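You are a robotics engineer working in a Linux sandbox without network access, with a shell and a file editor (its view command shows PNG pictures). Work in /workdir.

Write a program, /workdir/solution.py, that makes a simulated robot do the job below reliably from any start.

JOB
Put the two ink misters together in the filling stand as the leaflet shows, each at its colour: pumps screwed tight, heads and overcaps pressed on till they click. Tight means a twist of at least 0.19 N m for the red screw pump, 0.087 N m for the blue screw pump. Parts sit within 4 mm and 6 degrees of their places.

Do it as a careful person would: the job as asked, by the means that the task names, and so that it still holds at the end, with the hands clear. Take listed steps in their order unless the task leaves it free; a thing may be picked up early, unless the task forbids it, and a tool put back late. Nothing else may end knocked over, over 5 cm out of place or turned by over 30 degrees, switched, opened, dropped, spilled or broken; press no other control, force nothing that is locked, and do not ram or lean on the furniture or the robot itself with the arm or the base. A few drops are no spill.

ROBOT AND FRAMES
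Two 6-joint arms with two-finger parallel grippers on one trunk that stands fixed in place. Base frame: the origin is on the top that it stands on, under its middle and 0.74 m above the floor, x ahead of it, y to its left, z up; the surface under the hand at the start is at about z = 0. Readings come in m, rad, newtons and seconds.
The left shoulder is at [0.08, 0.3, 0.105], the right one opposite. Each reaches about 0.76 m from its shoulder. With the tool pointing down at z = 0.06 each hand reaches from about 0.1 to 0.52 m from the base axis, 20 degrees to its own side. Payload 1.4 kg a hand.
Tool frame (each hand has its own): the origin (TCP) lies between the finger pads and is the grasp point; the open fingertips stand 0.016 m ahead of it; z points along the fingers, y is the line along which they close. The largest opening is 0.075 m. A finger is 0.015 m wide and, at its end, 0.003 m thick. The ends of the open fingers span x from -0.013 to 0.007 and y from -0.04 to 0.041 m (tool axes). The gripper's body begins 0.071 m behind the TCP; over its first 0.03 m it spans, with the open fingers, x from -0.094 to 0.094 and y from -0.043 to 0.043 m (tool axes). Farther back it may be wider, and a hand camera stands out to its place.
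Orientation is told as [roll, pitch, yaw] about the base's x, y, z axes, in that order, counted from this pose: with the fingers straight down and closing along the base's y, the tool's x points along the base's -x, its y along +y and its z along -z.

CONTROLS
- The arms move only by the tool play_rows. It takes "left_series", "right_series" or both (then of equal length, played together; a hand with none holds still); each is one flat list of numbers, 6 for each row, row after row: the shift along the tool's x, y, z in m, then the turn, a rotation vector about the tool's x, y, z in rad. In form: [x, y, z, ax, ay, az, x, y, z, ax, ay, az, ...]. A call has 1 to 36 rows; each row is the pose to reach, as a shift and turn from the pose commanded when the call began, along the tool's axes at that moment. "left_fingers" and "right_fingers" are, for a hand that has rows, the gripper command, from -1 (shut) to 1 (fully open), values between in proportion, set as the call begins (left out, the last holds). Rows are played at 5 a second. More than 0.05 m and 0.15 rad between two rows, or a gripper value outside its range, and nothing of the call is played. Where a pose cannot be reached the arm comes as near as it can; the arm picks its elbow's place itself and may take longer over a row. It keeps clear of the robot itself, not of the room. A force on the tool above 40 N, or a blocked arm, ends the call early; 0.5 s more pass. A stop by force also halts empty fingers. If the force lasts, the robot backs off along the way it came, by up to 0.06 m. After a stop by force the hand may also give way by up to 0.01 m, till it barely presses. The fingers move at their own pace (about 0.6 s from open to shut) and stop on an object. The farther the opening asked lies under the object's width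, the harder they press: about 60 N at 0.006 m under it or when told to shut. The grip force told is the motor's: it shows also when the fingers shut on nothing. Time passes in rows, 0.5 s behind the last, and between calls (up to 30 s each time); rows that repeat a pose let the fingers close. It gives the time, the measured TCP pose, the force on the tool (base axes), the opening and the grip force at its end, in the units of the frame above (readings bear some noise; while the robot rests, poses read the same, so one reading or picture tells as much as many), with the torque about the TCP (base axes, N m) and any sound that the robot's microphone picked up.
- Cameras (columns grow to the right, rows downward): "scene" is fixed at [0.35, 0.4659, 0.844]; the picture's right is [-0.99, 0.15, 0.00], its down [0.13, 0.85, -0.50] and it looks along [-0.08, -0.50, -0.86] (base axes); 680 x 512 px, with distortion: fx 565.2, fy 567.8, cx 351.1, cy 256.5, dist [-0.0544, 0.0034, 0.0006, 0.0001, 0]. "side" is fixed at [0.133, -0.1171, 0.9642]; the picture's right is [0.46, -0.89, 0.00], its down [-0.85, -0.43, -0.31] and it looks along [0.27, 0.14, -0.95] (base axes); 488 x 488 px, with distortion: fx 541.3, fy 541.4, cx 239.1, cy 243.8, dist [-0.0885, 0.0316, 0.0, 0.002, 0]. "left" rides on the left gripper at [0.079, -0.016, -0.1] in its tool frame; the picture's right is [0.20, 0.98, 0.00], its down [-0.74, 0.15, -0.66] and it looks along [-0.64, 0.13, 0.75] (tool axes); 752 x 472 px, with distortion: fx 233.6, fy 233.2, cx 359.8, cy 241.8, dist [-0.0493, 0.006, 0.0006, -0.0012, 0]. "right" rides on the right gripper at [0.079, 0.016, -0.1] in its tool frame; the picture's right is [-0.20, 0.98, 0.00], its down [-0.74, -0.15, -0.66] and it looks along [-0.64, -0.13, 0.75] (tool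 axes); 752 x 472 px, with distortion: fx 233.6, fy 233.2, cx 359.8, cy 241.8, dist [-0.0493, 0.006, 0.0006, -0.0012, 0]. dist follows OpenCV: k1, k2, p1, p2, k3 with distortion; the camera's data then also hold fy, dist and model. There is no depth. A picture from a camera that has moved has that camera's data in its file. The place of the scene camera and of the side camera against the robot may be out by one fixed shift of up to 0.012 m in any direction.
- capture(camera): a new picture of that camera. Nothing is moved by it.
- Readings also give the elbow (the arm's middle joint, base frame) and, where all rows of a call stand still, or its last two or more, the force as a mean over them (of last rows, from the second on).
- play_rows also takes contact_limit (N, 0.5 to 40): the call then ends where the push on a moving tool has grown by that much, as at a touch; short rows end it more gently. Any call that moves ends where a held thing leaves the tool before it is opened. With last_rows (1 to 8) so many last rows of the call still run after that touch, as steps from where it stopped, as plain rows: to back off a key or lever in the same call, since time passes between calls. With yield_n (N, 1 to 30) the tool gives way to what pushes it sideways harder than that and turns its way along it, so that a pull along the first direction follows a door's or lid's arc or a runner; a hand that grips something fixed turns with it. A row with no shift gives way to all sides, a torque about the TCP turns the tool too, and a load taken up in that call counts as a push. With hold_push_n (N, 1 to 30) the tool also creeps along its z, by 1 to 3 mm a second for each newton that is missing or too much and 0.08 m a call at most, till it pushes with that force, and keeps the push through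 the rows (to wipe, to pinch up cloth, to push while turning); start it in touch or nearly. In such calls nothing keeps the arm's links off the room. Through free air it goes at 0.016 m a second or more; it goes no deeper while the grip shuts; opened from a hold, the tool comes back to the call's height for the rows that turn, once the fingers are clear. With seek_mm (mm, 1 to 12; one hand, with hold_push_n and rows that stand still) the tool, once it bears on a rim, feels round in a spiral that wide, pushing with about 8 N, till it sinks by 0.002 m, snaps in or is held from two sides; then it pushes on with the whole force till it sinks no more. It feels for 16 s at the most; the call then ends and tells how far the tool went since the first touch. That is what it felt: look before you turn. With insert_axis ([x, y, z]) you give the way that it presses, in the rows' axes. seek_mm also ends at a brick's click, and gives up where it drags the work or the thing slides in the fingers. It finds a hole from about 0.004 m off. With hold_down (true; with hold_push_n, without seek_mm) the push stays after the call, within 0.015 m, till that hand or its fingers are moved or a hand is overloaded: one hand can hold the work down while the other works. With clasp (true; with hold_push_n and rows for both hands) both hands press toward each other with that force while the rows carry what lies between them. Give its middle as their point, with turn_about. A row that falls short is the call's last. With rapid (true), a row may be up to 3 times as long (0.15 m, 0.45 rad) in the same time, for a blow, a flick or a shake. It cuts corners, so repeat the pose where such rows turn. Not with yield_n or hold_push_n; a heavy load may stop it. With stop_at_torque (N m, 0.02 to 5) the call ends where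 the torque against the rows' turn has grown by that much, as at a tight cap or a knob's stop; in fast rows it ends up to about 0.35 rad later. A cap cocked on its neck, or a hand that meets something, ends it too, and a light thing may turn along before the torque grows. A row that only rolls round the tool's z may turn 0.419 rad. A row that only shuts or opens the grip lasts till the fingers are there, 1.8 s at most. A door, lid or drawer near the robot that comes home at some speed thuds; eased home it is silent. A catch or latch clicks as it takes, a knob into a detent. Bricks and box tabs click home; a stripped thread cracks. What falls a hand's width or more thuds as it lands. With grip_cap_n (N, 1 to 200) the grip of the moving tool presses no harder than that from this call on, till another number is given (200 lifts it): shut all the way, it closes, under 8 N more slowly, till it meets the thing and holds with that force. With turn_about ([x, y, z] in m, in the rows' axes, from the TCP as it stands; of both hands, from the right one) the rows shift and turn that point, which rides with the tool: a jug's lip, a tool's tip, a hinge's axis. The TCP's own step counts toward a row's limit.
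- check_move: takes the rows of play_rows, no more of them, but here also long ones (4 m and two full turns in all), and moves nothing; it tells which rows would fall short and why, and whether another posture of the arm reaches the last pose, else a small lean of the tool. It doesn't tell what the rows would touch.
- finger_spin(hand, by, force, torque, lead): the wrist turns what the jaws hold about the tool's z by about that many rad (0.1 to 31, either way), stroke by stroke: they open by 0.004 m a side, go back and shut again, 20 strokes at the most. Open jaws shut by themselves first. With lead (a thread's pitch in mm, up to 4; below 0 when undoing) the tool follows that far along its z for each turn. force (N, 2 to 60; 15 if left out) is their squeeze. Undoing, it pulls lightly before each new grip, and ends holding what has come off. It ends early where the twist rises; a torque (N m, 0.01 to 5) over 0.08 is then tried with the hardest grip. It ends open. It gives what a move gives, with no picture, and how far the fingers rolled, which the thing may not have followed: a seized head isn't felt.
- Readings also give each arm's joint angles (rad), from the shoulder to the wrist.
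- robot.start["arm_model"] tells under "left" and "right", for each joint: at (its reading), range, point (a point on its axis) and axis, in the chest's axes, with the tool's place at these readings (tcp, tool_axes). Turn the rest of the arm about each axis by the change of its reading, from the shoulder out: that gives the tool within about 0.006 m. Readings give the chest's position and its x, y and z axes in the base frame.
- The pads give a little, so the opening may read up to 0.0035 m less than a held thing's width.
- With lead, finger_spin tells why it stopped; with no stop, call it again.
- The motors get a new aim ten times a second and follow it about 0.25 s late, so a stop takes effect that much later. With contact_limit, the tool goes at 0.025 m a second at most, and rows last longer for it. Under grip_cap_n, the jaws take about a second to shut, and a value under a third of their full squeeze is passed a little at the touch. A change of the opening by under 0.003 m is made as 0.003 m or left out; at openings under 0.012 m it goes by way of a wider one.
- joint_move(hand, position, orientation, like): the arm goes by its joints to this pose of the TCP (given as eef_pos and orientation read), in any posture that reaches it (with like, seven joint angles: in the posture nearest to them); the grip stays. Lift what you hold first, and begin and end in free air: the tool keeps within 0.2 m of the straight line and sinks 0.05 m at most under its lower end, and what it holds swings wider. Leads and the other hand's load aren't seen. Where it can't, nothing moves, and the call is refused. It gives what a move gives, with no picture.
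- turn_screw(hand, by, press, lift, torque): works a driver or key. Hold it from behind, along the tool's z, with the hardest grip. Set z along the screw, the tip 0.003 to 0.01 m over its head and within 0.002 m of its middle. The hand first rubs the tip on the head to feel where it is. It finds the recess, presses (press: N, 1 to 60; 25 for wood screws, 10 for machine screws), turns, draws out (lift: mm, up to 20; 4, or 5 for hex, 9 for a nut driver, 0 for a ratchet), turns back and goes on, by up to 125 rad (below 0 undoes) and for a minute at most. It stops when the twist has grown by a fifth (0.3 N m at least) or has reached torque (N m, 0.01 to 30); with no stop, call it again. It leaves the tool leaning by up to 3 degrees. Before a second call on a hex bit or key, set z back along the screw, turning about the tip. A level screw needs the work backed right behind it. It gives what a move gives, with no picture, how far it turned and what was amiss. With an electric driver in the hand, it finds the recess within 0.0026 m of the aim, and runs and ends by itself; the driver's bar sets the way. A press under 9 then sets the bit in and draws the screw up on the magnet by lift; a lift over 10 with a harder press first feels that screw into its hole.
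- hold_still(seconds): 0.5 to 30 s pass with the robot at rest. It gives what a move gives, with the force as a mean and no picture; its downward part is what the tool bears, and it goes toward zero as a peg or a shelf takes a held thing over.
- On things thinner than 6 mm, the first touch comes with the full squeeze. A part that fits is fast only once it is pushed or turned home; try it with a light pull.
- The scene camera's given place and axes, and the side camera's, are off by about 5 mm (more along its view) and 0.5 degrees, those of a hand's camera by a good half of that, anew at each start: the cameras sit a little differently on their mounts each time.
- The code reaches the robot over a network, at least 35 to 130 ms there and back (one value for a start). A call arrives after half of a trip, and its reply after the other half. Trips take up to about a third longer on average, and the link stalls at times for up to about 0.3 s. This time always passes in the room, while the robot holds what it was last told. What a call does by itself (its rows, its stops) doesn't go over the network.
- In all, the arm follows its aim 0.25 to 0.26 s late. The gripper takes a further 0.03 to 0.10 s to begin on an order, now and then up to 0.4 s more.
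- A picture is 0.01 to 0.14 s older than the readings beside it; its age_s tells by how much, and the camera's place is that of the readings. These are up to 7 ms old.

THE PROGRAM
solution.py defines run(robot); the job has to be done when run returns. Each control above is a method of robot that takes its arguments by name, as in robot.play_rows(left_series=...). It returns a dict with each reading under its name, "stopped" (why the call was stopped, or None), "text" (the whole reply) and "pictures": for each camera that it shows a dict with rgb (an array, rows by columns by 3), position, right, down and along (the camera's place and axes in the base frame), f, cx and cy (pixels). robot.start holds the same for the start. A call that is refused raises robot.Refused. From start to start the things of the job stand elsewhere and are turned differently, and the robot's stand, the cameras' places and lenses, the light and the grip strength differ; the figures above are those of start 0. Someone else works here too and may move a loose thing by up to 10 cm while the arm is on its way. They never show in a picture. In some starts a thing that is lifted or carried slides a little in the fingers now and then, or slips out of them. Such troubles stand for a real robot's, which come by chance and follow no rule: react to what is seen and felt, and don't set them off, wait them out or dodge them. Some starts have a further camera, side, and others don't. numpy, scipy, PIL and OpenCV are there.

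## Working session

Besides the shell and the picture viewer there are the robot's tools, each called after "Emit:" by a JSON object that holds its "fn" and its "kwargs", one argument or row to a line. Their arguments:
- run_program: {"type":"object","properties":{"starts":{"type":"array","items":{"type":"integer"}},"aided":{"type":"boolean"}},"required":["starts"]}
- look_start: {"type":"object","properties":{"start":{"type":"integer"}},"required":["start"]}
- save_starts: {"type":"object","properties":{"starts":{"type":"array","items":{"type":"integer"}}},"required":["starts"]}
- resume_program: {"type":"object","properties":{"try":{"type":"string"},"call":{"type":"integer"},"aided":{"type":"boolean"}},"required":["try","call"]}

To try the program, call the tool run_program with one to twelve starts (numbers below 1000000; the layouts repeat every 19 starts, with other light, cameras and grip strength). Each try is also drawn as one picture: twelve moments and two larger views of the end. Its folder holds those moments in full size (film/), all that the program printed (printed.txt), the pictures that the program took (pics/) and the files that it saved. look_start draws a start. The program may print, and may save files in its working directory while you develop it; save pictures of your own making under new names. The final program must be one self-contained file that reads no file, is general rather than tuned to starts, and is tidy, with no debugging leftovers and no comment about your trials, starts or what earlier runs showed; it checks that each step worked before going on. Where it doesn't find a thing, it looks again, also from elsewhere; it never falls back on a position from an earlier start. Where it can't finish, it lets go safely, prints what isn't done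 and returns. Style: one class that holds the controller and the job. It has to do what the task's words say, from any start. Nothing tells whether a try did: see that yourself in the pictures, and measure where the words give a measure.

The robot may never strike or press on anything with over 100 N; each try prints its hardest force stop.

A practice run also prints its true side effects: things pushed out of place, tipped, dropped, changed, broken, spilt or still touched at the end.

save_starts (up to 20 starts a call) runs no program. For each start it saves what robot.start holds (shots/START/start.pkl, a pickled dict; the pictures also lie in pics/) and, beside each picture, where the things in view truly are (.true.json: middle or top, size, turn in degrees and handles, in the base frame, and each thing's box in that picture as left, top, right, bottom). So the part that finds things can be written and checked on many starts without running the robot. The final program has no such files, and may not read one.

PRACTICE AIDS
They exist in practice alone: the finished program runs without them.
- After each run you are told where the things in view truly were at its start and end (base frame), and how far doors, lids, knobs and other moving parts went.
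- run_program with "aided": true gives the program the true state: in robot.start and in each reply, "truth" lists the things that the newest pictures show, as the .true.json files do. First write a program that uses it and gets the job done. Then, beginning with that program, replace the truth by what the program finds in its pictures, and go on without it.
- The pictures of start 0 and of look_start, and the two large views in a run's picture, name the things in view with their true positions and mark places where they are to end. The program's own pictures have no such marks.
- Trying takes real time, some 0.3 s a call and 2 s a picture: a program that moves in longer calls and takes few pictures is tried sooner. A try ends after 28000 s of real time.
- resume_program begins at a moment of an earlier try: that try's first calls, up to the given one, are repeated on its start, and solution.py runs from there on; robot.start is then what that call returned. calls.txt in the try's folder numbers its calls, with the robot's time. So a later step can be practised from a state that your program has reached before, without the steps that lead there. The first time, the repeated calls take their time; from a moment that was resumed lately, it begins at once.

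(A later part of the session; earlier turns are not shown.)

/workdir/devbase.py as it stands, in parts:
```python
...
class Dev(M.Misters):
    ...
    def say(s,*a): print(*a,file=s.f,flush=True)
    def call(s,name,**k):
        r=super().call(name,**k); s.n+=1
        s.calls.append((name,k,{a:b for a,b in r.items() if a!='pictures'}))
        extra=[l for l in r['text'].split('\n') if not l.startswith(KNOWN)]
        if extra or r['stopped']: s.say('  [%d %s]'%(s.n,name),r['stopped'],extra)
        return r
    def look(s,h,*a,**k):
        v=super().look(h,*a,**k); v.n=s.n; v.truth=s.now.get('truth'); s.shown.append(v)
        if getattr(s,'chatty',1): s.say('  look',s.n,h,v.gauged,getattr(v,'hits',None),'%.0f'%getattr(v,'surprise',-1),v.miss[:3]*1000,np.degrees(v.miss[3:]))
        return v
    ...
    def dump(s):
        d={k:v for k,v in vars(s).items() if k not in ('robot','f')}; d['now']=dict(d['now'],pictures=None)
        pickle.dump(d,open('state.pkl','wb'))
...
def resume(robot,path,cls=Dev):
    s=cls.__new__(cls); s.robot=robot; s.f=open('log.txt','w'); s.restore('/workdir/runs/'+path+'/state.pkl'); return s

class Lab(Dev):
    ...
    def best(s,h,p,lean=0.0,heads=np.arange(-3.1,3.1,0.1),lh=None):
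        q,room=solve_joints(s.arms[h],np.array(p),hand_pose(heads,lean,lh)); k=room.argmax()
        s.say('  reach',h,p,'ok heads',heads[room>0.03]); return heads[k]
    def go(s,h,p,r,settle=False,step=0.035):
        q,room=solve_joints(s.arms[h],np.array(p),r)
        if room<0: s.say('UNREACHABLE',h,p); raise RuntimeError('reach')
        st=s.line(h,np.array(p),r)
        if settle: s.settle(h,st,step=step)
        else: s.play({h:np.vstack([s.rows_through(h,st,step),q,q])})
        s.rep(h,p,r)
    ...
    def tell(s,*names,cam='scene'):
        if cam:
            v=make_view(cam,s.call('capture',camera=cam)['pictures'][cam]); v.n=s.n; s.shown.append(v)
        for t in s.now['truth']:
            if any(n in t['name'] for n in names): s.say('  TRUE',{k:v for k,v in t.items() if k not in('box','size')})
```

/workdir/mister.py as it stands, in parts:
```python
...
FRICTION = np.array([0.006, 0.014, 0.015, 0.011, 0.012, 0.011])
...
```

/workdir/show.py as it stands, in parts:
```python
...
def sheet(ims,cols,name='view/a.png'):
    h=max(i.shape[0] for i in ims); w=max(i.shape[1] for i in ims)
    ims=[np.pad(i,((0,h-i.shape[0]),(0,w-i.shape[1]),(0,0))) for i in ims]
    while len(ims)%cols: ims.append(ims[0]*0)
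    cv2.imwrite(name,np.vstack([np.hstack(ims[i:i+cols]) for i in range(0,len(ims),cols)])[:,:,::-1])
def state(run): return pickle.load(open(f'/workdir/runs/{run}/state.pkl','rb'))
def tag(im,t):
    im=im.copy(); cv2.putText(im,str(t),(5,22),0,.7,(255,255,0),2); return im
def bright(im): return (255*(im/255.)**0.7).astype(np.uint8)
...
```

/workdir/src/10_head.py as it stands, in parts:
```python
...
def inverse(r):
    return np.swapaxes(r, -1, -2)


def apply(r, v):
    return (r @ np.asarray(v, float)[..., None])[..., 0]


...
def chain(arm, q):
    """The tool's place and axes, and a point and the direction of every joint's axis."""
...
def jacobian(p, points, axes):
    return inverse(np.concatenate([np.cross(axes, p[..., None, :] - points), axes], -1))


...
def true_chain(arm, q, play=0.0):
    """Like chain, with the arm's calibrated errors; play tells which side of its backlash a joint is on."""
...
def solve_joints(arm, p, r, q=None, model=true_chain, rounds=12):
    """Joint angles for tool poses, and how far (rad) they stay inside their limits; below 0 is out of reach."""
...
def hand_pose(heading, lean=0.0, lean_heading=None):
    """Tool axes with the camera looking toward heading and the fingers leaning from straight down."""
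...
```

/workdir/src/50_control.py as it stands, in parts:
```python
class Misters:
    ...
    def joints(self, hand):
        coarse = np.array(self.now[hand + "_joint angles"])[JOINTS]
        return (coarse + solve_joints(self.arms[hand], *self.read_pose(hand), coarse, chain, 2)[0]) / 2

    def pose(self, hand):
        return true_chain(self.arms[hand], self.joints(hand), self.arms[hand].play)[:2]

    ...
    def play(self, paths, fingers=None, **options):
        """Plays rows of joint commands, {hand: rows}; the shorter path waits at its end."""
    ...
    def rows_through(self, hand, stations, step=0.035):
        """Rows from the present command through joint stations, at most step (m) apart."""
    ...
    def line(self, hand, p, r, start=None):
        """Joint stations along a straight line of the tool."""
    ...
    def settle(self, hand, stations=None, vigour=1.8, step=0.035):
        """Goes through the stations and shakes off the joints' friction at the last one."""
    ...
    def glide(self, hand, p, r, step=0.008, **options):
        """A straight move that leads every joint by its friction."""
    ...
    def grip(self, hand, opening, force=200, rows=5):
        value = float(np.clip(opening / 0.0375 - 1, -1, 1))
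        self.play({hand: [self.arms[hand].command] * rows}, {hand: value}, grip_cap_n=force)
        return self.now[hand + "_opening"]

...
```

Emit:
{"fn": "resume_program", "kwargs": {
  "try": "010_start0",
  "call": 71,
  "aided": true
}}

```text
start 0: the program ran to its end; ended at 137 s after 18 calls; force stops 0; side effects: none; picture: runs/011_start0/film.png
truly, at the start (base frame, m): filling stand middle [0.315, 0.053, 0.023], turned -2.0 degrees; red spray bottle middle [0.323, -0.105, 0.051], turned 79.0 degrees; blue spray bottle middle [0.385, 0.134, 0.051], turned -104.0 degrees; red screw pump middle [0.425, -0.173, 0.066], turned -90.0 degrees; red spray head middle [0.349, -0.038, 0.015], turned -115.0 degrees; red overcap middle [0.366, 0.292, 0.021], turned -88.0 degrees; blue screw pump middle [0.425, -0.107, 0.066], turned -90.0 degrees; blue spray head middle [0.287, 0.266, 0.015], turned 109.0 degrees; blue overcap middle [0.473, -0.001, 0.021], turned 166.0 degrees; pump rack middle [0.425, -0.14, 0.045], turned -90.0 degrees; mister project board middle [0.355, 0.1, 0.004], turned -90.0 degrees; mister leaflet middle [0.629, 0.09, 0.133], turned -91.0 degrees; folded teal t-shirt middle [0.326, -0.704, 0.01], turned -91.0 degrees; folded teal t-shirt middle [0.321, -0.709, 0.03], turned -89.0 degrees
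truly, at the end (base frame, m): filling stand middle [0.315, 0.053, 0.023], turned -2.0 degrees; red spray bottle middle [0.271, 0.063, 0.055], turned 104.0 degrees; blue spray bottle middle [0.385, 0.134, 0.051], turned -104.0 degrees; red screw pump middle [0.271, 0.063, 0.078], turned -51.0 degrees; red spray head middle [0.349, -0.038, 0.015], turned -115.0 degrees; red overcap middle [0.366, 0.292, 0.021], turned -88.0 degrees; blue screw pump middle [0.425, -0.107, 0.066], turned -90.0 degrees; blue spray head middle [0.287, 0.266, 0.015], turned 109.0 degrees; blue overcap middle [0.473, -0.001, 0.021], turned 166.0 degrees; mister project board middle [0.355, 0.1, 0.004], turned -90.0 degrees; pump rack middle [0.425, -0.14, 0.045], turned -90.0 degrees; mister leaflet middle [0.629, 0.09, 0.133], turned -91.0 degrees
```

```bash
cd /workdir && cat runs/011_start0/log.txt | grep -v head && python -c "
from show import *
s=state('011_start0'); v=[x for x in s['shown'] if x.camera!='scene']
sheet([tag(cv2.resize(bright(x.rgb)[80:300,250:470],None,fx=1.6,fy=1.6),x.n) for x in v[-5:]],3)
"
```

```text
  at 72 right [ 401.99 -149.77  178.44] err [  1.99   0.23 -11.56] [-0.07  1.37  0.72] F [0.8, -0.5, -1.4] M [0.04, -0.02, 0.03] op 0.0256 16.3
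  at 73 right [264.98  63.63 188.41] err [-1.43  0.16 -2.09] [-0.34  0.05  0.11] F [-0.3, -0.3, -0.7] M [-0.01, 0.01, -0.03] op 0.0256 15.8
  look 74 right True (135, 155) 3 [-1.14 -0.01  0.29] [-0.1   0.03  0.2 ]
  TRUE {'name': 'red spray bottle', 'centre': [0.271, 0.062, 0.055], 'yaw': 104.0, 'tilt': 0, 'foot_top_z': [0.012, 0.098]}
  TRUE {'name': 'red screw pump', 'centre': [0.267, 0.062, 0.154], 'yaw': -51.0, 'tilt': 1, 'foot_top_z': [0.107, 0.201]}
  at 75 right [265.95  63.23 165.91] err [-0.46 -0.23 -2.59] [-0.61  0.12 -0.  ] F [1.3, 2.6, 1.4] M [-0.04, 0.01, 0.01] op 0.0256 16.4
  at 76 right [267.02  63.44 141.8 ] err [ 0.61 -0.03 -1.7 ] [-0.57  0.06 -0.14] F [0.8, 2.7, 0.7] M [-0.03, -0.01, -0.01] op 0.0256 16.1
  at 77 right [266.27  63.82 121.49] err [-0.14  0.35 -2.01] [-0.68  0.17 -0.04] F [1.4, 2.6, 1.9] M [-0.03, 0.06, -0.01] op 0.0256 16.3
  at 78 right [265.81  62.92 121.11] err [-0.6  -0.54 -2.39] [-0.4   0.12  0.14] F [0.8, -0.3, -0.8] M [0.0, 0.01, 0.01] op 0.0256 16.4
  look 79 right True (128, 151) 0 [-0.05 -0.36 -0.15] [ 0.05 -0.01 -0.04]
  TRUE {'name': 'red spray bottle', 'centre': [0.271, 0.062, 0.055], 'yaw': 104.0, 'tilt': 0, 'foot_top_z': [0.012, 0.098]}
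  TRUE {'name': 'red screw pump', 'centre': [0.27, 0.061, 0.087], 'yaw': -51.0, 'tilt': 1, 'foot_top_z': [0.04, 0.133]}
  at 80 right [268.    62.64 119.55] err [ 1.59 -0.82  1.05] [-0.09  0.07 -0.1 ] F [1.0, 2.4, 1.2] M [-0.02, 0.0, 0.04] op 0.0256 16.7
  at 81 right [266.71  63.69 114.01] err [ 0.3   0.23 -0.49] [-0.03 -0.01  0.12] F [0.6, 1.5, 0.3] M [-0.02, 0.03, 0.02] op 0.0256 16.3
  at 82 right [267.85  63.71 113.06] err [1.44 0.25 2.56] [ 0.16 -0.12 -0.02] F [1.2, 1.1, 2.8] M [-0.1, 0.02, 0.02] op 0.0256 15.9
  at 83 right [267.72  63.53 112.8 ] err [1.31 0.07 6.3 ] [ 0.44 -0.28 -0.06] F [-0.1, 0.0, 3.5] M [-0.13, 0.09, 0.01] op 0.0256 16.0
  at 84 right [267.73  63.61 112.16] err [1.31 0.15 9.66] [ 0.53 -0.25 -0.01] F [-0.2, -1.6, 4.1] M [-0.11, 0.08, -0.01] op 0.0256 16.7
  look 85 right True (124, 152) 1 [-1.    0.85  0.28] [-0.06 -0.12  0.11]
  TRUE {'name': 'red spray bottle', 'centre': [0.271, 0.063, 0.055], 'yaw': 104.0, 'tilt': 0, 'foot_top_z': [0.012, 0.098]}
  TRUE {'name': 'red screw pump', 'centre': [0.271, 0.063, 0.078], 'yaw': -51.0, 'tilt': 0, 'foot_top_z': [0.032, 0.125]}
  look 87 right True (116, 135) 1 [-1.27  1.13  0.33] [-0.14 -0.11  0.15]
  TRUE {'name': 'red spray bottle', 'centre': [0.271, 0.063, 0.055], 'yaw': 104.0, 'tilt': 0, 'foot_top_z': [0.012, 0.098]}
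  TRUE {'name': 'red screw pump', 'centre': [0.271, 0.063, 0.078], 'yaw': -51.0, 'tilt': 0, 'foot_top_z': [0.032, 0.125]}
  at 88 right [264.09  56.35 131.34] err [ 2.86  0.95 -4.71] [-0.26  0.11 -0.05] F [0.5, 0.9, -0.7] M [0.01, -0.06, 0.0] op 0.0504 0.0
  look 89 right True (123, 145) 2 [-0.93  0.32 -0.29] [-0.02 -0.    0.18]
  TRUE {'name': 'red spray bottle', 'centre': [0.271, 0.063, 0.055], 'yaw': 104.0, 'tilt': 0, 'foot_top_z': [0.012, 0.098]}
  TRUE {'name': 'red screw pump', 'centre': [0.271, 0.063, 0.078], 'yaw': -51.0, 'tilt': 0, 'foot_top_z': [0.032, 0.125]}
```

View /workdir/view/a.png

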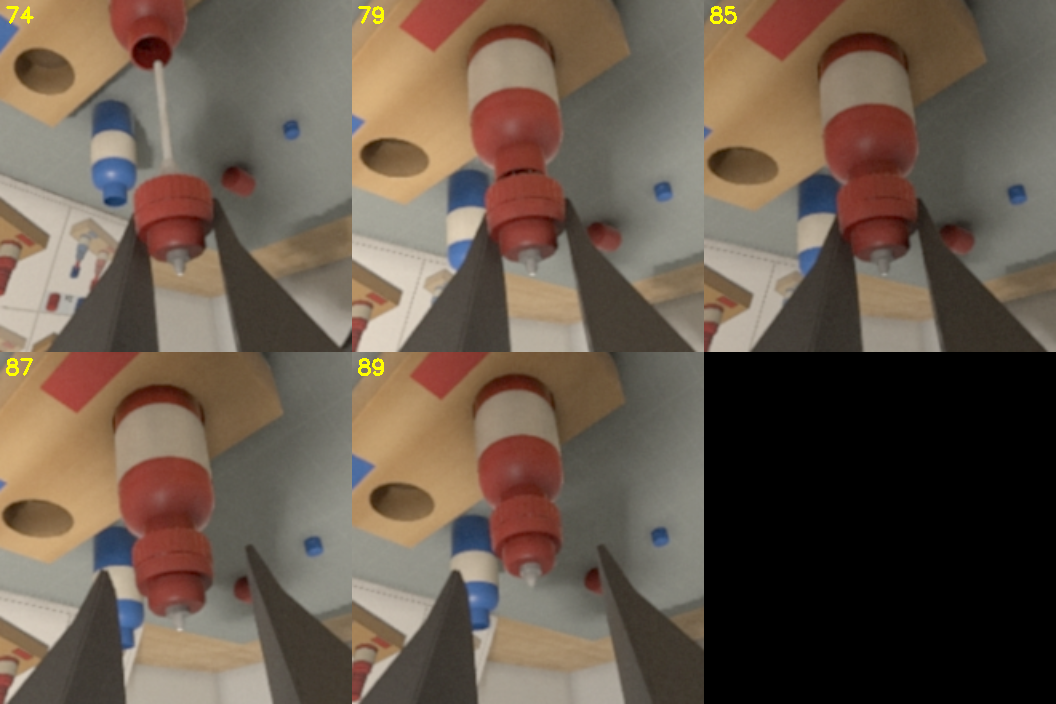

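```bash
cd /workdir && cat > solution.py <<'EOF'
import sys; sys.path.insert(0,'/workdir')
from devbase import *
def run(robot):
    b=resume(robot,'011_start0',Lab)
    W=np.array([-0.005,0,0])
    try:
        H=np.array([0.271,0.0628,0.0])+W
        b.go('right',[0.26,0.02,0.18],hand_pose(1.0,0.4))
        b.go('right',[0.25,-0.15,0.17],hand_pose(1.0,0.2))
        h='left'
        b.best(h,H+[0,0,0.15])
        r=hand_pose(-0.85)
        b.grip(h,0.045)
        b.go(h,H+[0,0,0.15],r,True); b.look(h)
        b.glide(h,H+[0,0,0.113],r); b.settle(h,b.line(h,H+[0,0,0.113],r),1.5); b.rep(h,H+[0,0,0.113],r); b.look(h)
        for i in range(3):
            rep=b.call('finger_spin',hand=h,by=4.0,force=15,lead=3,torque=0.25); b.say(rep['text']); b.rep(h)
            b.look(h,False); b.tell('red s',cam=None)
    finally: b.dump()
EOF
```

```text
(no output)
```

Emit:
{"fn": "resume_program", "kwargs": {
  "try": "011_start0",
  "call": 89,
  "aided": true
}}

```text
start 0: the program ran to its end; ended at 222 s after 14 calls; force stops 0; side effects: none; picture: runs/012_start0/film.png
truly, at the start (base frame, m): filling stand middle [0.315, 0.053, 0.023], turned -2.0 degrees; red spray bottle middle [0.323, -0.105, 0.051], turned 79.0 degrees; blue spray bottle middle [0.385, 0.134, 0.051], turned -104.0 degrees; red screw pump middle [0.425, -0.173, 0.066], turned -90.0 degrees; red spray head middle [0.349, -0.038, 0.015], turned -115.0 degrees; red overcap middle [0.366, 0.292, 0.021], turned -88.0 degrees; blue screw pump middle [0.425, -0.107, 0.066], turned -90.0 degrees; blue spray head middle [0.287, 0.266, 0.015], turned 109.0 degrees; blue overcap middle [0.473, -0.001, 0.021], turned 166.0 degrees; pump rack middle [0.425, -0.14, 0.045],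 turned -90.0 degrees; mister project board middle [0.355, 0.1, 0.004], turned -90.0 degrees; mister leaflet middle [0.629, 0.09, 0.133], turned -91.0 degrees; folded teal t-shirt middle [0.326, -0.704, 0.01], turned -91.0 degrees; folded teal t-shirt middle [0.321, -0.709, 0.03], turned -89.0 degrees
truly, at the end (base frame, m): filling stand middle [0.315, 0.053, 0.023], turned -2.0 degrees; red spray bottle middle [0.271, 0.063, 0.055], turned -133.0 degrees; blue spray bottle middle [0.385, 0.134, 0.051], turned -104.0 degrees; red screw pump middle [0.271, 0.063, 0.078], turned -9.0 degrees; red spray head middle [0.349, -0.038, 0.015], turned -115.0 degrees; red overcap middle [0.366, 0.292, 0.021], turned -88.0 degrees; blue screw pump middle [0.425, -0.107, 0.066], turned -90.0 degrees; blue spray head middle [0.287, 0.266, 0.015], turned 109.0 degrees; blue overcap middle [0.473, -0.001, 0.021], turned 166.0 degrees; mister project board middle [0.355, 0.1, 0.004], turned -90.0 degrees; pump rack middle [0.425, -0.14, 0.045], turned -90.0 degrees; mister leaflet middle [0.629, 0.09, 0.133], turned -91.0 degrees
```

```bash
cd /workdir && cat runs/012_start0/log.txt | grep -v "spray head" | grep -v "^right\|^chest"; tail -8 runs/012_start0/calls.txt | cut -c1-200; python -c "
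from show import *
s=state('012_start0'); v=[x for x in s['shown'] if x.camera!='scene']
sheet([tag(cv2.resize(bright(x.rgb)[80:300,250:470],None,fx=1.6,fy=1.6),x.n) for x in v[-4:]],4)
"
```

```text
  at 90 right [262.72  23.28 177.27] err [ 2.72  3.28 -2.73] [-0.   -0.26 -0.83] F [0.4, 0.1, -0.8] M [0.04, -0.02, -0.04] op 0.0504 0.0
  at 91 right [ 256.04 -148.17  174.71] err [6.04 1.83 4.71] [ 1.03 -1.28 -0.99] F [0.7, 1.5, 0.5] M [-0.02, 0.0, -0.04] op 0.0504 0.0
  reach left [0.27 0.06 0.15] ok heads [-2.9 -2.8 -2.7 -2.6 -2.5 -2.4 -2.3 -2.2 -2.1 -2.  -1.9 -1.8 -1.7 -1.6 -1.5 -1.4 -0.3 -0.2 -0.1  0.   0.1  0.2  0.3  0.4  0.5  0.6  0.7  0.8  0.9  1.   1.1  1.2  1.3]
  at 93 left [265.98  62.92 147.81] err [-0.02  0.12 -2.19] [0.3  0.16 0.07] F [-0.1, -0.7, 0.5] M [-0.01, 0.02, -0.02] op 0.0448 0.0
  look 94 left True (288, 380) 1 [-0.83  0.25 -0.1 ] [-0.08 -0.15 -0.02]
  at 96 left [266.02  62.4  112.69] err [ 0.02 -0.4  -0.31] [ 0.02  0.09 -0.06] F [0.0, -0.7, 0.9] M [-0.02, -0.01, -0.01] op 0.0448 0.2
  look 97 left True (269, 364) 0 [-0.25 -0.39  0.08] [ 0.01 -0.07  0.02]
  [98 finger_spin] None ['fingers rolled: 3.997', 'strokes: 3']
time_s: 174.4
left_eef_pos: [0.2754, 0.068, 0.1111]
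left_orientation: [-0.047, -0.014, -1.673]
left_force: [1.8, -1.2, 0.9]
left_mean force: [1.22, -2.02, 1.25]
left_moment: [-0.01, 0.04, 0.01]
left_opening: 0.0412
left_grip_force: 0.0
left_joint angles: [0.897, 0.311, 0.0, 1.52, 1.335, 1.527, -0.778]
left_elbow: [0.1231, 0.2211, 0.356]
fingers rolled: 3.997
strokes: 3
  at 98 left [267.39  66.82 108.47] F [1.8, -1.2, 0.9] M [-0.01, 0.04, 0.01] op 0.0412 0.0
  look 99 left True (123, 176) 0 [-0.52 -0.01  0.07] [ 0.03 -0.02  0.06]
  TRUE {'name': 'red spray bottle', 'centre': [0.271, 0.064, 0.055], 'yaw': -114.0, 'tilt': 0, 'foot_top_z': [0.012, 0.098]}
  TRUE {'name': 'red screw pump', 'centre': [0.271, 0.064, 0.078], 'yaw': 85.0, 'tilt': 0, 'foot_top_z': [0.032, 0.125]}
  [100 finger_spin] None ['fingers rolled: 3.997', 'strokes: 2']
time_s: 193.2
left_eef_pos: [0.2752, 0.0685, 0.1071]
left_orientation: [-0.014, -0.038, -2.51]
left_force: [1.2, -1.1, 0.7]
left_mean force: [1.03, -1.83, 0.74]
left_moment: [-0.04, 0.01, 0.0]
left_opening: 0.0408
left_grip_force: 0.0
left_joint angles: [0.941, 0.173, 0.0, 1.702, 1.279, 1.532, -1.569]
left_elbow: [0.099, 0.2469, 0.365]
fingers rolled: 3.997
strokes: 2
  at 100 left [267.82  68.5  105.43] F [1.2, -1.1, 0.7] M [-0.04, 0.01, 0.0] op 0.0408 0.0
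  look 101 left True (155, 204) 1 [ 0.82  0.93 -0.11] [0.05 0.16 0.19]
  TRUE {'name': 'red spray bottle', 'centre': [0.27, 0.062, 0.055], 'yaw': 57.0, 'tilt': 0, 'foot_top_z': [0.012, 0.098]}
  TRUE {'name': 'red screw pump', 'centre': [0.27, 0.062, 0.078], 'yaw': -143.0, 'tilt': 0, 'foot_top_z': [0.031, 0.125]}
  [102 finger_spin] None ['fingers rolled: 3.997', 'strokes: 3']
time_s: 221.8
left_eef_pos: [0.2727, 0.0692, 0.1063]
left_orientation: [-0.019, 0.026, -0.143]
left_force: [-1.3, 1.9, -0.9]
left_mean force: [-1.85, 1.8, -1.17]
left_moment: [-0.03, 0.01, 0.03]
left_opening: 0.0408
left_grip_force: 0.1
left_joint angles: [0.731, 0.305, 0.0, 1.55, 1.297, 1.539, 0.588]
left_elbow: [0.1341, 0.2331, 0.357]
fingers rolled: 3.997
strokes: 3
  at 102 left [266.6   66.8  103.69] F [-1.3, 1.9, -0.9] M [-0.03, 0.01, 0.03] op 0.0408 0.1
  look 103 left True (412, 489) 1 [ 0.82 -0.19 -0.21] [-0.08 -0.11  0.23]
  TRUE {'name': 'red spray bottle', 'centre': [0.271, 0.063, 0.055], 'yaw': -133.0, 'tilt': 0, 'foot_top_z': [0.012, 0.098]}
  TRUE {'name': 'red screw pump', 'centre': [0.271, 0.063, 0.078], 'yaw': -9.0, 'tilt': 0, 'foot_top_z': [0.031, 0.124]}
96 155.4 s play_rows
97 155.6 s capture
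98 174.4 s finger_spin
99 174.4 s capture
100 193.2 s finger_spin
101 193.3 s capture
102 221.8 s finger_spin
103 221.9 s capture
```

View /workdir/view/a.png

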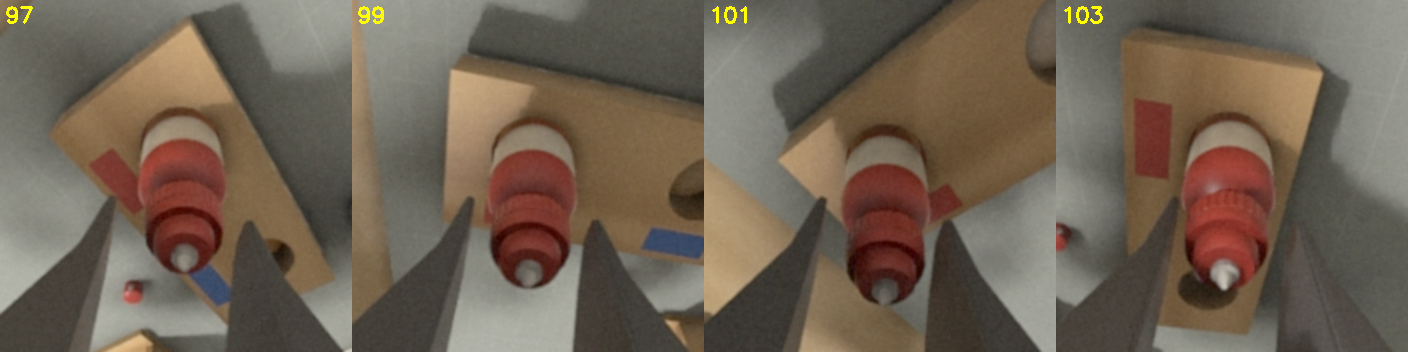

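```bash
cd /workdir && cat > solution.py <<'EOF'
import sys; sys.path.insert(0,'/workdir')
from devbase import *
def run(robot):
    b=resume(robot,'006_start0',Lab)
    rng=np.random.default_rng(0); data=[]
    try:
        h='left'; a=b.arms[h]
        b.grip(h,0.0)
        K=np.array([80,80,80,20,10,10.])
        for P,r in (([0.27,0.36,0.025],hand_pose(0.3,0.0)),([0.42,0.38,0.025],hand_pose(0.6,0.4))):
            b.go(h,np.array(P)+[0,0,0.05],r); b.go(h,np.array(P)+[0,0,0.005],r,True)
            q0=solve_joints(a,np.array(P),r)[0]; p,_,pts,ax=true_chain(a,q0); J=jacobian(p,pts,ax)
            for k in range(22):
                F=np.r_[rng.uniform(-3,3,2)*(k>3),-[2,6,12,18][k] if k<4 else -rng.uniform(8,20),rng.uniform(-0.2,0.2,3)*(k>3)]
                c=q0+J.T@F/K
                b.play({h:np.vstack([b.rows_through(h,[c],0.01),c,c,c,c])})
                data.append((a.command.copy(),b.joints(h),np.r_[b.now[h+'_mean force'],b.now[h+'_moment']],F))
                b.say(F,data[-1][2],(b.pose(h)[0]-P)*1000)
            b.go(h,np.array(P)+[0,0,0.05],r,step=0.01)
    finally:
        b.data=data; b.dump()
EOF
```

```text
(no output)
```

Emit:
{"fn": "resume_program", "kwargs": {
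  "try": "006_start0",
  "call": 25
}}

```text
start 0: the program ran to its end; ended at 128 s after 51 calls; force stops 0; side effects: none; picture: runs/013_start0/film.png
truly, at the start (base frame, m): filling stand middle [0.315, 0.053, 0.023], turned -2.0 degrees; red spray bottle middle [0.323, -0.105, 0.051], turned 79.0 degrees; blue spray bottle middle [0.385, 0.134, 0.051], turned -104.0 degrees; red screw pump middle [0.425, -0.173, 0.066], turned -90.0 degrees; red spray head middle [0.349, -0.038, 0.015], turned -115.0 degrees; red overcap middle [0.366, 0.292, 0.021], turned -88.0 degrees; blue screw pump middle [0.425, -0.107, 0.066], turned -90.0 degrees; blue spray head middle [0.287, 0.266, 0.015], turned 109.0 degrees; blue overcap middle [0.473, -0.001, 0.021], turned 166.0 degrees; pump rack middle [0.425, -0.14, 0.045], turned -90.0 degrees; mister project board middle [0.355, 0.1, 0.004], turned -90.0 degrees; mister leaflet middle [0.629, 0.09, 0.133], turned -91.0 degrees; folded teal t-shirt middle [0.326, -0.704, 0.01], turned -91.0 degrees; folded teal t-shirt middle [0.321, -0.709, 0.03], turned -89.0 degrees
truly, at the end (base frame, m): filling stand middle [0.315, 0.053, 0.023], turned -2.0 degrees; red spray bottle middle [0.323, -0.105, 0.051], turned 79.0 degrees; blue spray bottle middle [0.385, 0.134, 0.051], turned -104.0 degrees; red screw pump middle [0.425, -0.173, 0.066], turned -90.0 degrees; red spray head middle [0.349, -0.038, 0.015], turned -115.0 degrees; red overcap middle [0.363, 0.292, 0.02], turned -177.0 degrees; blue screw pump middle [0.425, -0.107, 0.066], turned -90.0 degrees; blue spray head middle [0.287, 0.266, 0.015], turned 109.0 degrees; blue overcap middle [0.472, -0.004, 0.02], turned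 -104.0 degrees; mister project board middle [0.355, 0.1, 0.004], turned -90.0 degrees; pump rack middle [0.425, -0.14, 0.045], turned -90.0 degrees; mister leaflet middle [0.629, 0.09, 0.133], turned -91.0 degrees; folded teal t-shirt middle [0.321, -0.709, 0.03], turned -89.0 degrees; folded teal t-shirt middle [0.326, -0.704, 0.01], turned -91.0 degrees
```

```bash
cd /workdir && cat runs/013_start0/log.txt | head -30; cat > an4.py <<'EOF'
from show import *; from mister import *
np.set_printoptions(precision=3,suppress=True,linewidth=200)
s=state('013_start0'); a=s['arms']['left']
for part in (s['data'][:22],s['data'][22:]):
    D=[];T=[]
    for c,q,w,F in part:
        p,_,pts,ax=chain(a,q); J=jacobian(p,pts,ax); D.append(c-q); T.append(-J.T@w)
    D=np.array(D);T=np.array(T)
    for j in range(6):
        k,b=np.polyfit(D[:,j],T[:,j],1); print(j,'K %.1f off %.3f res %.3f'%(k,b,np.std(T[:,j]-k*D[:,j]-b)),'range',D[:,j].min(),D[:,j].max())
EOF
python an4.py
```

```text
  at 27 left [270.95 358.26  79.79] err [ 0.95 -1.74  4.79] [-0.16 -0.93 -0.9 ] F [1.0, -0.5, 1.1] M [0.01, 0.02, -0.01] op 0.0 43.3
  at 28 left [268.17 359.47  28.41] err [-1.83 -0.53 -1.59] [-0.12  0.42  0.  ] F [0.5, -0.3, -0.5] M [0.0, -0.01, 0.0] op 0.0 43.4
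[ 0. -0. -2. -0. -0.  0.] [-0.58 -0.32  0.55  0.05  0.04  0.01] [2.36 0.99 2.79]
[ 0.  0. -6.  0.  0.  0.] [-0.17 -0.04  1.02  0.04  0.03  0.05] [2.32 0.76 0.35]
[  0.  -0. -12.   0.  -0.   0.] [ 0.47 -0.07  5.44  0.   -0.05  0.04] [ 0.23  0.28 -2.9 ]
[ -0.   0. -18.   0.  -0.  -0.] [ 1.34  0.52 10.53  0.01 -0.04  0.  ] [-0.   -0.48 -3.23]
[ -2.83  -2.25 -16.05   0.06   0.05  -0.05] [ 2.55  0.76 11.86  0.04 -0.08  0.01] [-1.17 -0.29 -3.06]
[  2.98   2.89 -16.23   0.06   0.08  -0.04] [-0.87 -2.63  9.77 -0.03 -0.03 -0.01] [ 0.34  1.15 -2.99]
[ -2.19   1.33 -14.3   -0.08  -0.01   0.16] [ 2.25 -0.64  9.92  0.   -0.05 -0.05] [-0.26  0.19 -3.03]
[  2.6   -0.85 -14.86  -0.07   0.04  -0.06] [-0.91  0.61  9.68  0.06 -0.05  0.01] [ 0.71  0.01 -3.04]
[ -0.65   2.34 -10.73   0.05  -0.17   0.13] [ 0.   -1.91  6.73 -0.04 -0.11 -0.04] [ 0.25  0.41 -3.  ]
[  1.72  -1.56 -18.52  -0.18  -0.07  -0.14] [-1.24  1.47 10.98  0.1  -0.06  0.06] [ 0.38 -0.53 -3.25]
[ -0.3    1.78 -10.77  -0.18  -0.04  -0.12] [ 0.69 -1.    7.36  0.   -0.09  0.02] [-0.07 -0.01 -2.86]
[ -2.46   0.48 -11.58   0.07  -0.12   0.18] [ 2.23 -0.19  7.15 -0.03 -0.09 -0.01] [-0.57  0.47 -2.79]
[ -0.81  -2.37 -15.55   0.17  -0.02   0.18] [ 0.9   1.55  9.18  0.02 -0.08 -0.06] [-0.36  0.22 -2.97]
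[ -0.    -0.45 -15.44   0.2    0.18  -0.02] [ 1.26 -0.53  9.57 -0.01 -0.11  0.02] [-0.14  0.93 -3.01]
[  1.55  -0.02 -14.35   0.11  -0.03   0.09] [-0.78 -0.8   8.39  0.01 -0.04 -0.01] [ 0.09  0.89 -2.95]
[ 1.27  2.59 -9.38  0.09  0.17  0.19] [ 0.73 -2.66  6.17 -0.01 -0.05 -0.05] [ 0.22  0.56 -2.71]
[ -2.91   2.18 -19.77   0.18  -0.14   0.19] [ 2.47 -1.81 13.07 -0.06 -0.09 -0.06] [-0.74  0.3  -3.51]
[  2.34   1.93 -13.76  -0.11   0.12   0.17] [-0.67 -0.75  7.94  0.02 -0.03 -0.05] [ 0.25  0.27 -3.  ]
[ -1.4    0.23 -13.31   0.17  -0.18   0.09] [ 1.76 -0.48  8.4  -0.06 -0.04 -0.04] [-0.01  0.57 -3.01]
[  0.69  -2.83 -16.63  -0.19   0.1    0.01] [ 1.05  3.21 10.59  0.08 -0.03  0.  ] [ 0.45 -0.81 -2.95]
[  2.57  -2.6  -18.1   -0.17  -0.06  -0.03] [-1.18  2.35 11.16  0.11  0.    0.03] [ 0.82 -0.64 -2.99]
[  2.8    0.37 -11.11  -0.1    0.16  -0.11] [-1.31 -0.14  6.33  0.04 -0.02  0.03] [ 0.45  0.04 -2.95]
  at 51 left [268.34 358.89  70.13] err [-1.66 -1.11 -4.87] [-0.27  0.66 -0.21] F [-0.1, 0.6, -1.7] M [-0.02, -0.03, -0.04] op 0.0 42.6
  at 52 left [413.54 381.08  78.01] err [-6.46  1.08  3.01] [-0.48  0.32 -0.52] F [-2.1, 0.4, -0.8] M [0.0, 0.03, -0.04] op 0.0 43.2
  at 53 left [419.83 379.73  30.17] err [-0.17 -0.27  0.17] [0.   0.08 0.01] F [-0.2, 0.6, -0.4] M [0.04, -0.03, 0.02] op 0.0 42.6
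[-0. -0. -2.  0.  0.  0.] [ 0.52 -0.05  0.94  0.02  0.04  0.01] [-1.03  0.37  4.15]
[ 0. -0. -6. -0.  0.  0.] [-0.02 -0.1   3.88  0.    0.    0.01] [-4.43 -1.13 -1.48]
[  0.  -0. -12.   0.   0.   0.] [-1.33 -0.5  11.82  0.03  0.   -0.02] [-4.97 -0.52 -2.18]
0 K 80.3 off -0.104 res 0.174 range -0.006329745242837914 0.0067920578880008575
1 K 70.5 off -0.219 res 0.250 range 0.009611187521879297 0.04172192837692465
2 K 72.9 off -0.197 res 0.378 range 0.010455000006840187 0.046133802791294976
3 K 14.4 off 0.055 res 0.091 range -0.06306064019064972 0.012933526889004177
4 K 8.9 off 0.014 res 0.048 range -0.06332421906684704 0.05960117476862847
5 K 4.7 off -0.015 res 0.043 range -0.013060411231610967 0.019184104025488768
0 K 81.9 off -0.077 res 0.111 range -0.01097978621173723 0.008243135551248282
1 K 78.6 off -0.311 res 0.344 range 0.014731860137143171 0.08855041168976407
2 K 78.3 off -0.340 res 0.345 range 0.01651813435366556 0.07076275629343343
3 K 11.1 off -0.108 res 0.215 range -0.0143129493744526 0.06793515020861207
4 K 8.8 off -0.000 res 0.048 range -0.05462244324994692 0.057269446553176895
5 K 5.5 off -0.006 res 0.049 range -0.018054322742046325 0.026894449252198527
```

```bash
cd /workdir && cat >> devbase.py <<'EOF'
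    def bias(s,h,q,w):
        p,_,pts,ax=true_chain(s.arms[h],q); return apply(inverse(jacobian(p,pts,ax)),w)/np.array([80,80,80,10,10,10.])
    def sync(s,*hs):
        s.now.update(s.robot.start)
        for h in hs: s.arms[h].command=s.joints(h)
    def yaws(s,h,c='red'):
        s.chatty=0; s.look(h,False)
        s.say('  Y',[(t['name'].split()[-1],t['yaw'],t['tilt'],t['foot_top_z'][1],t['centre'][:2]) for t in s.now['truth'] if c+' s' in t['name'] and 'head' not in t['name'] or 'stand' in t['name']])
EOF
cat > solution.py <<'EOF'
import sys; sys.path.insert(0,'/workdir')
from devbase import *
def run(robot):
    b=resume(robot,'012_start0',Lab); h='left'; b.sync(h); a=b.arms[h]
    W=np.array([-0.005,0,0])
    try:
        H=np.array([0.271,0.0628,0.0])+W
        z=0.112
        def Q(hd,z): 
            r=hand_pose(hd,0.26); return solve_joints(a,H+[0,0,z-0.008]-0.008*r[...,2],r)[0]
        for N in (0,4,8,14,20,20):
            b.settle(h,[Q(x,z) for x in np.linspace(-0.85,0.1,5)],1.5); b.rep(h)
            b.grip(h,0,35,6); b.yaws(h)
            q=b.joints(h); c=q+b.bias(h,q,[0,0,-N,0,0,0])+(N>0)*FRICTION*np.sign(b.bias(h,q,[0,0,-N,0,0,0]))*[0,1,1,0,0,0]
            b.play({h:np.vstack([b.rows_through(h,[c],0.01),c,c])}); b.rep(h)
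            for h0,h1 in ((0.1,-0.6),(-0.6,-1.3)):
                qs=Q(np.linspace(h0,h1,12)[1:],z)
                b.play({h:qs+b.bias(h,qs,[0,0,-N,0,0,0])+(N>0)*FRICTION*np.sign(b.bias(h,qs,[0,0,-N,0,0,0]))*[0,1,1,0,0,0]}); b.rep(h); b.say('   defl',(a.command-b.joints(h))*1000)
            b.yaws(h)
            b.play({h:b.rows_through(h,[b.joints(h)],0.01)})
            b.grip(h,0.04,35,3)
    finally: b.dump()
EOF
```

```text
(no output)
```

Emit:
{"fn": "resume_program", "kwargs": {
  "try": "012_start0",
  "call": 96,
  "aided": true
}}

```text
start 0: the program ran to its end; ended at 273 s after 54 calls; force stops 0; side effects: none; picture: runs/014_start0/film.png
truly, at the start (base frame, m): filling stand middle [0.315, 0.053, 0.023], turned -2.0 degrees; red spray bottle middle [0.323, -0.105, 0.051], turned 79.0 degrees; blue spray bottle middle [0.385, 0.134, 0.051], turned -104.0 degrees; red screw pump middle [0.425, -0.173, 0.066], turned -90.0 degrees; red spray head middle [0.349, -0.038, 0.015], turned -115.0 degrees; red overcap middle [0.366, 0.292, 0.021], turned -88.0 degrees; blue screw pump middle [0.425, -0.107, 0.066], turned -90.0 degrees; blue spray head middle [0.287, 0.266, 0.015], turned 109.0 degrees; blue overcap middle [0.473, -0.001, 0.021], turned 166.0 degrees; pump rack middle [0.425, -0.14, 0.045], turned -90.0 degrees; mister project board middle [0.355, 0.1, 0.004], turned -90.0 degrees; mister leaflet middle [0.629, 0.09, 0.133], turned -91.0 degrees; folded teal t-shirt middle [0.326, -0.704, 0.01], turned -91.0 degrees; folded teal t-shirt middle [0.321, -0.709, 0.03], turned -89.0 degrees
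truly, at the end (base frame, m): filling stand middle [0.315, 0.053, 0.023], turned -2.0 degrees; red spray bottle middle [0.27, 0.064, 0.055], turned 9.0 degrees; blue spray bottle middle [0.385, 0.134, 0.051], turned -104.0 degrees; red screw pump middle [0.27, 0.064, 0.075], turned -166.0 degrees; red spray head middle [0.349, -0.038, 0.015], turned -115.0 degrees; red overcap middle [0.366, 0.292, 0.021], turned -88.0 degrees; blue screw pump middle [0.425, -0.107, 0.066], turned -90.0 degrees; blue spray head middle [0.287, 0.266, 0.015], turned 109.0 degrees; blue overcap middle [0.473, -0.001, 0.021], turned 166.0 degrees; mister project board middle [0.355, 0.1, 0.004], turned -90.0 degrees; pump rack middle [0.425, -0.14, 0.045], turned -90.0 degrees; mister leaflet middle [0.629, 0.09, 0.133], turned -91.0 degrees
```

```bash
cd /workdir && cat runs/014_start0/log.txt
```

```text
  at 104 left [262.88  64.27 112.55] F [0.1, 0.7, 0.1] M [-0.02, -0.01, -0.05] op 0.0448 0.1
  Y [('stand', -2.0, 0, 0.038, [0.315, 0.053]), ('bottle', 104.0, 0, 0.098, [0.271, 0.063]), ('pump', -51.0, 0, 0.125, [0.271, 0.064])]
  at 107 left [262.56  63.5  112.92] F [0.0, 0.8, -0.1] M [0.0, -0.04, 0.03] op 0.026 36.1
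  at 108 left [264.62  64.86 112.61] F [-0.9, -1.6, 1.5] M [0.09, 0.02, 0.05] op 0.026 35.6
   defl [ -1.71 -14.24  20.88 -25.54 -15.85 -25.17]
  at 109 left [265.36  63.99 112.45] F [0.1, -0.5, 2.7] M [0.0, 0.03, 0.03] op 0.026 35.5
   defl [ -5.75  -7.71  11.96  -8.2  -19.   -31.56]
  Y [('stand', -2.0, 0, 0.038, [0.315, 0.053]), ('bottle', 44.0, 1, 0.099, [0.272, 0.061]), ('pump', -130.0, 1, 0.125, [0.272, 0.061])]
  at 113 left [264.55  61.53 111.04] F [0.8, -1.2, 0.6] M [0.06, 0.03, 0.02] op 0.04 0.0
  Y [('stand', -2.0, 0, 0.038, [0.315, 0.053]), ('bottle', 44.0, 0, 0.098, [0.272, 0.062]), ('pump', -130.0, 0, 0.125, [0.272, 0.062])]
  at 116 left [263.65  60.93 110.76] F [-0.1, -1.0, 7.0] M [-0.07, -0.03, 0.0] op 0.0256 34.7
  at 117 left [264.46  63.06 110.35] F [0.3, -0.3, 5.5] M [-0.06, 0.0, 0.08] op 0.0256 34.7
   defl [ -2.54  18.48  34.5    2.16 -11.65 -28.88]
  at 118 left [265.27  64.34 109.85] F [0.5, -0.4, 8.8] M [-0.03, 0.08, 0.04] op 0.0256 35.3
   defl [ -2.48  26.4   22.89  14.97 -10.44 -26.22]
  Y [('stand', -2.0, 0, 0.038, [0.315, 0.053]), ('bottle', 39.0, 0, 0.098, [0.271, 0.062]), ('pump', 151.0, 1, 0.124, [0.271, 0.062])]
  at 122 left [263.42  62.6  111.04] F [-1.1, 0.0, -2.2] M [-0.01, 0.01, -0.03] op 0.0396 0.2
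  Y [('stand', -2.0, 0, 0.038, [0.315, 0.053]), ('bottle', 39.0, 0, 0.098, [0.272, 0.062]), ('pump', 150.0, 0, 0.125, [0.272, 0.062])]
  at 125 left [263.76  63.02 110.54] F [-0.4, -1.3, 11.3] M [0.09, 0.02, -0.01] op 0.026 36.0
  at 126 left [263.74  64.7  110.33] F [1.2, -0.8, 10.3] M [-0.07, -0.12, 0.05] op 0.026 35.8
   defl [ -2.51  32.05  50.03   0.53 -15.5  -30.16]
  at 127 left [265.17  66.25 109.88] F [-0.8, 1.0, 10.7] M [-0.1, -0.01, 0.04] op 0.026 35.4
   defl [ -2.98  40.72  37.55  14.78 -20.07 -29.39]
  Y [('stand', -2.0, 0, 0.038, [0.315, 0.053]), ('bottle', 31.0, 0, 0.098, [0.272, 0.062]), ('pump', 72.0, 0, 0.124, [0.272, 0.062])]
  at 131 left [264.05  62.74 112.47] F [0.1, 0.1, -0.4] M [-0.01, 0.0, 0.01] op 0.04 0.0
  Y [('stand', -2.0, 0, 0.038, [0.315, 0.053]), ('bottle', 30.0, 0, 0.098, [0.272, 0.063]), ('pump', 71.0, 0, 0.124, [0.272, 0.063])]
  at 134 left [264.44  64.09 111.5 ] F [-0.2, -0.1, 15.2] M [0.0, -0.05, -0.03] op 0.026 36.2
  at 135 left [264.47  65.   111.15] F [0.4, 0.5, 15.3] M [-0.13, -0.03, 0.06] op 0.026 36.2
   defl [ -0.36  61.48  65.12  18.36 -13.26 -29.52]
  at 136 left [265.94  66.7  110.77] F [-0.4, 1.2, 17.4] M [-0.03, 0.21, 0.05] op 0.026 35.2
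   defl [  2.19  69.66  53.47  30.65  -8.87 -29.39]
  Y [('stand', -2.0, 0, 0.038, [0.315, 0.053]), ('bottle', 27.0, 0, 0.098, [0.272, 0.063]), ('pump', -7.0, 0, 0.123, [0.272, 0.063])]
  at 140 left [264.29  61.79 112.54] F [-0.8, 0.3, 0.8] M [-0.01, 0.01, -0.02] op 0.04 0.0
  Y [('stand', -2.0, 0, 0.038, [0.315, 0.053]), ('bottle', 27.0, 0, 0.098, [0.272, 0.062]), ('pump', -8.0, 0, 0.123, [0.272, 0.062])]
  at 143 left [263.15  63.32 109.72] F [0.5, 1.0, 21.6] M [-0.27, -0.11, 0.0] op 0.026 35.6
  at 144 left [264.19  66.52 108.86] F [0.0, 1.4, 21.5] M [-0.23, 0.02, 0.05] op 0.026 35.8
   defl [  2.69  83.88  76.68  33.4   -8.14 -28.28]
  at 145 left [265.79  65.79 109.83] F [0.2, -0.1, 22.1] M [-0.07, 0.21, 0.04] op 0.026 35.8
   defl [  1.94  87.1   75.79  40.39  -4.18 -22.2 ]
  Y [('stand', -2.0, 0, 0.038, [0.315, 0.053]), ('bottle', 23.0, 0, 0.098, [0.271, 0.062]), ('pump', -87.0, 0, 0.122, [0.271, 0.062])]
  at 149 left [264.11  63.45 110.98] F [0.3, 0.2, 0.0] M [0.02, 0.01, 0.01] op 0.04 0.0
  Y [('stand', -2.0, 0, 0.038, [0.315, 0.053]), ('bottle', 23.0, 1, 0.099, [0.271, 0.063]), ('pump', -87.0, 1, 0.123, [0.271, 0.063])]
  at 152 left [262.54  63.3  109.03] F [0.5, -0.9, 20.0] M [0.19, 0.0, 0.01] op 0.0264 36.1
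  at 153 left [262.9   65.61 108.64] F [-0.4, -1.0, 21.0] M [0.11, -0.1, 0.05] op 0.0264 36.1
   defl [ -2.33  81.51  78.7   30.36 -15.55 -29.87]
  at 154 left [263.78  67.15 108.81] F [-1.9, 0.3, 22.5] M [-0.1, -0.24, 0.06] op 0.0264 35.9
   defl [ -5.11  91.03  67.64  39.99 -23.71 -29.9 ]
  Y [('stand', -2.0, 0, 0.038, [0.315, 0.053]), ('bottle', 9.0, 0, 0.098, [0.27, 0.064]), ('pump', -166.0, 0, 0.122, [0.27, 0.064])]
```

```bash
cd /workdir && cat > solution.py <<'EOF'
import sys; sys.path.insert(0,'/workdir')
from devbase import *
def run(robot):
    b=resume(robot,'014_start0',Lab); h='left'; a=b.arms[h]
    W=np.array([-0.005,0,0])
    try:
        H=np.array([0.271,0.0628,0.0])+W
        z=0.110
        def Q(hd,z): 
            r=hand_pose(hd,0.26); return solve_joints(a,H+[0,0,z-0.008]-0.008*r[...,2],r)[0]
        for N in (16,)*6:
            b.settle(h,[Q(x,z) for x in np.linspace(-1.3,0.2,5)],1.5)
            b.grip(h,0,35,6)
            q=b.joints(h); c=q+b.bias(h,q,[0,0,-N,0,0,0])+(N>0)*FRICTION*np.sign(b.bias(h,q,[0,0,-N,0,0,0]))*[0,1,1,0,0,0]
            b.play({h:np.vstack([b.rows_through(h,[c],0.01),c,c])})
            for h0,h1 in ((0.2,-0.4),(-0.4,-1.0),(-1.0,-1.6)):
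                qs=Q(np.linspace(h0,h1,8)[1:],z)
                b.play({h:qs+b.bias(h,qs,[0,0,-N,0,0,0])+(N>0)*FRICTION*np.sign(b.bias(h,qs,[0,0,-N,0,0,0]))*[0,1,1,0,0,0]}); b.say('   ',b.n,(a.command-b.joints(h))*1000,b.now[h+'_force'],b.now[h+'_moment'])
            b.yaws(h)
            b.play({h:b.rows_through(h,[b.joints(h)],0.01)})
            b.grip(h,0.04,35,3); z-=0.0006
    finally: b.dump()
EOF
```

```text
(no output)
```

Emit:
{"fn": "resume_program", "kwargs": {
  "try": "014_start0",
  "call": 150,
  "aided": true
}}

```text
start 0: the program ran to its end; ended at 397 s after 54 calls; force stops 0; side effects: none; picture: runs/015_start0/film.png
truly, at the start (base frame, m): filling stand middle [0.315, 0.053, 0.023], turned -2.0 degrees; red spray bottle middle [0.323, -0.105, 0.051], turned 79.0 degrees; blue spray bottle middle [0.385, 0.134, 0.051], turned -104.0 degrees; red screw pump middle [0.425, -0.173, 0.066], turned -90.0 degrees; red spray head middle [0.349, -0.038, 0.015], turned -115.0 degrees; red overcap middle [0.366, 0.292, 0.021], turned -88.0 degrees; blue screw pump middle [0.425, -0.107, 0.066], turned -90.0 degrees; blue spray head middle [0.287, 0.266, 0.015], turned 109.0 degrees; blue overcap middle [0.473, -0.001, 0.021], turned 166.0 degrees; pump rack middle [0.425, -0.14, 0.045], turned -90.0 degrees; mister project board middle [0.355, 0.1, 0.004], turned -90.0 degrees; mister leaflet middle [0.629, 0.09, 0.133], turned -91.0 degrees; folded teal t-shirt middle [0.326, -0.704, 0.01], turned -91.0 degrees; folded teal t-shirt middle [0.321, -0.709, 0.03], turned -89.0 degrees
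truly, at the end (base frame, m): filling stand middle [0.315, 0.053, 0.023], turned -3.0 degrees; red spray bottle middle [0.27, 0.062, 0.055], turned 95.0 degrees; blue spray bottle middle [0.385, 0.134, 0.051], turned -104.0 degrees; red screw pump middle [0.27, 0.062, 0.072], turned -53.0 degrees; red spray head middle [0.349, -0.038, 0.015], turned -115.0 degrees; red overcap middle [0.366, 0.292, 0.021], turned -88.0 degrees; blue screw pump middle [0.425, -0.107, 0.066], turned -90.0 degrees; blue spray head middle [0.287, 0.266, 0.015], turned 109.0 degrees; blue overcap middle [0.473, -0.001, 0.021], turned 166.0 degrees; mister project board middle [0.355, 0.1, 0.004], turned -90.0 degrees; pump rack middle [0.425, -0.14, 0.045], turned -90.0 degrees; mister leaflet middle [0.629, 0.09, 0.133], turned -91.0 degrees
```

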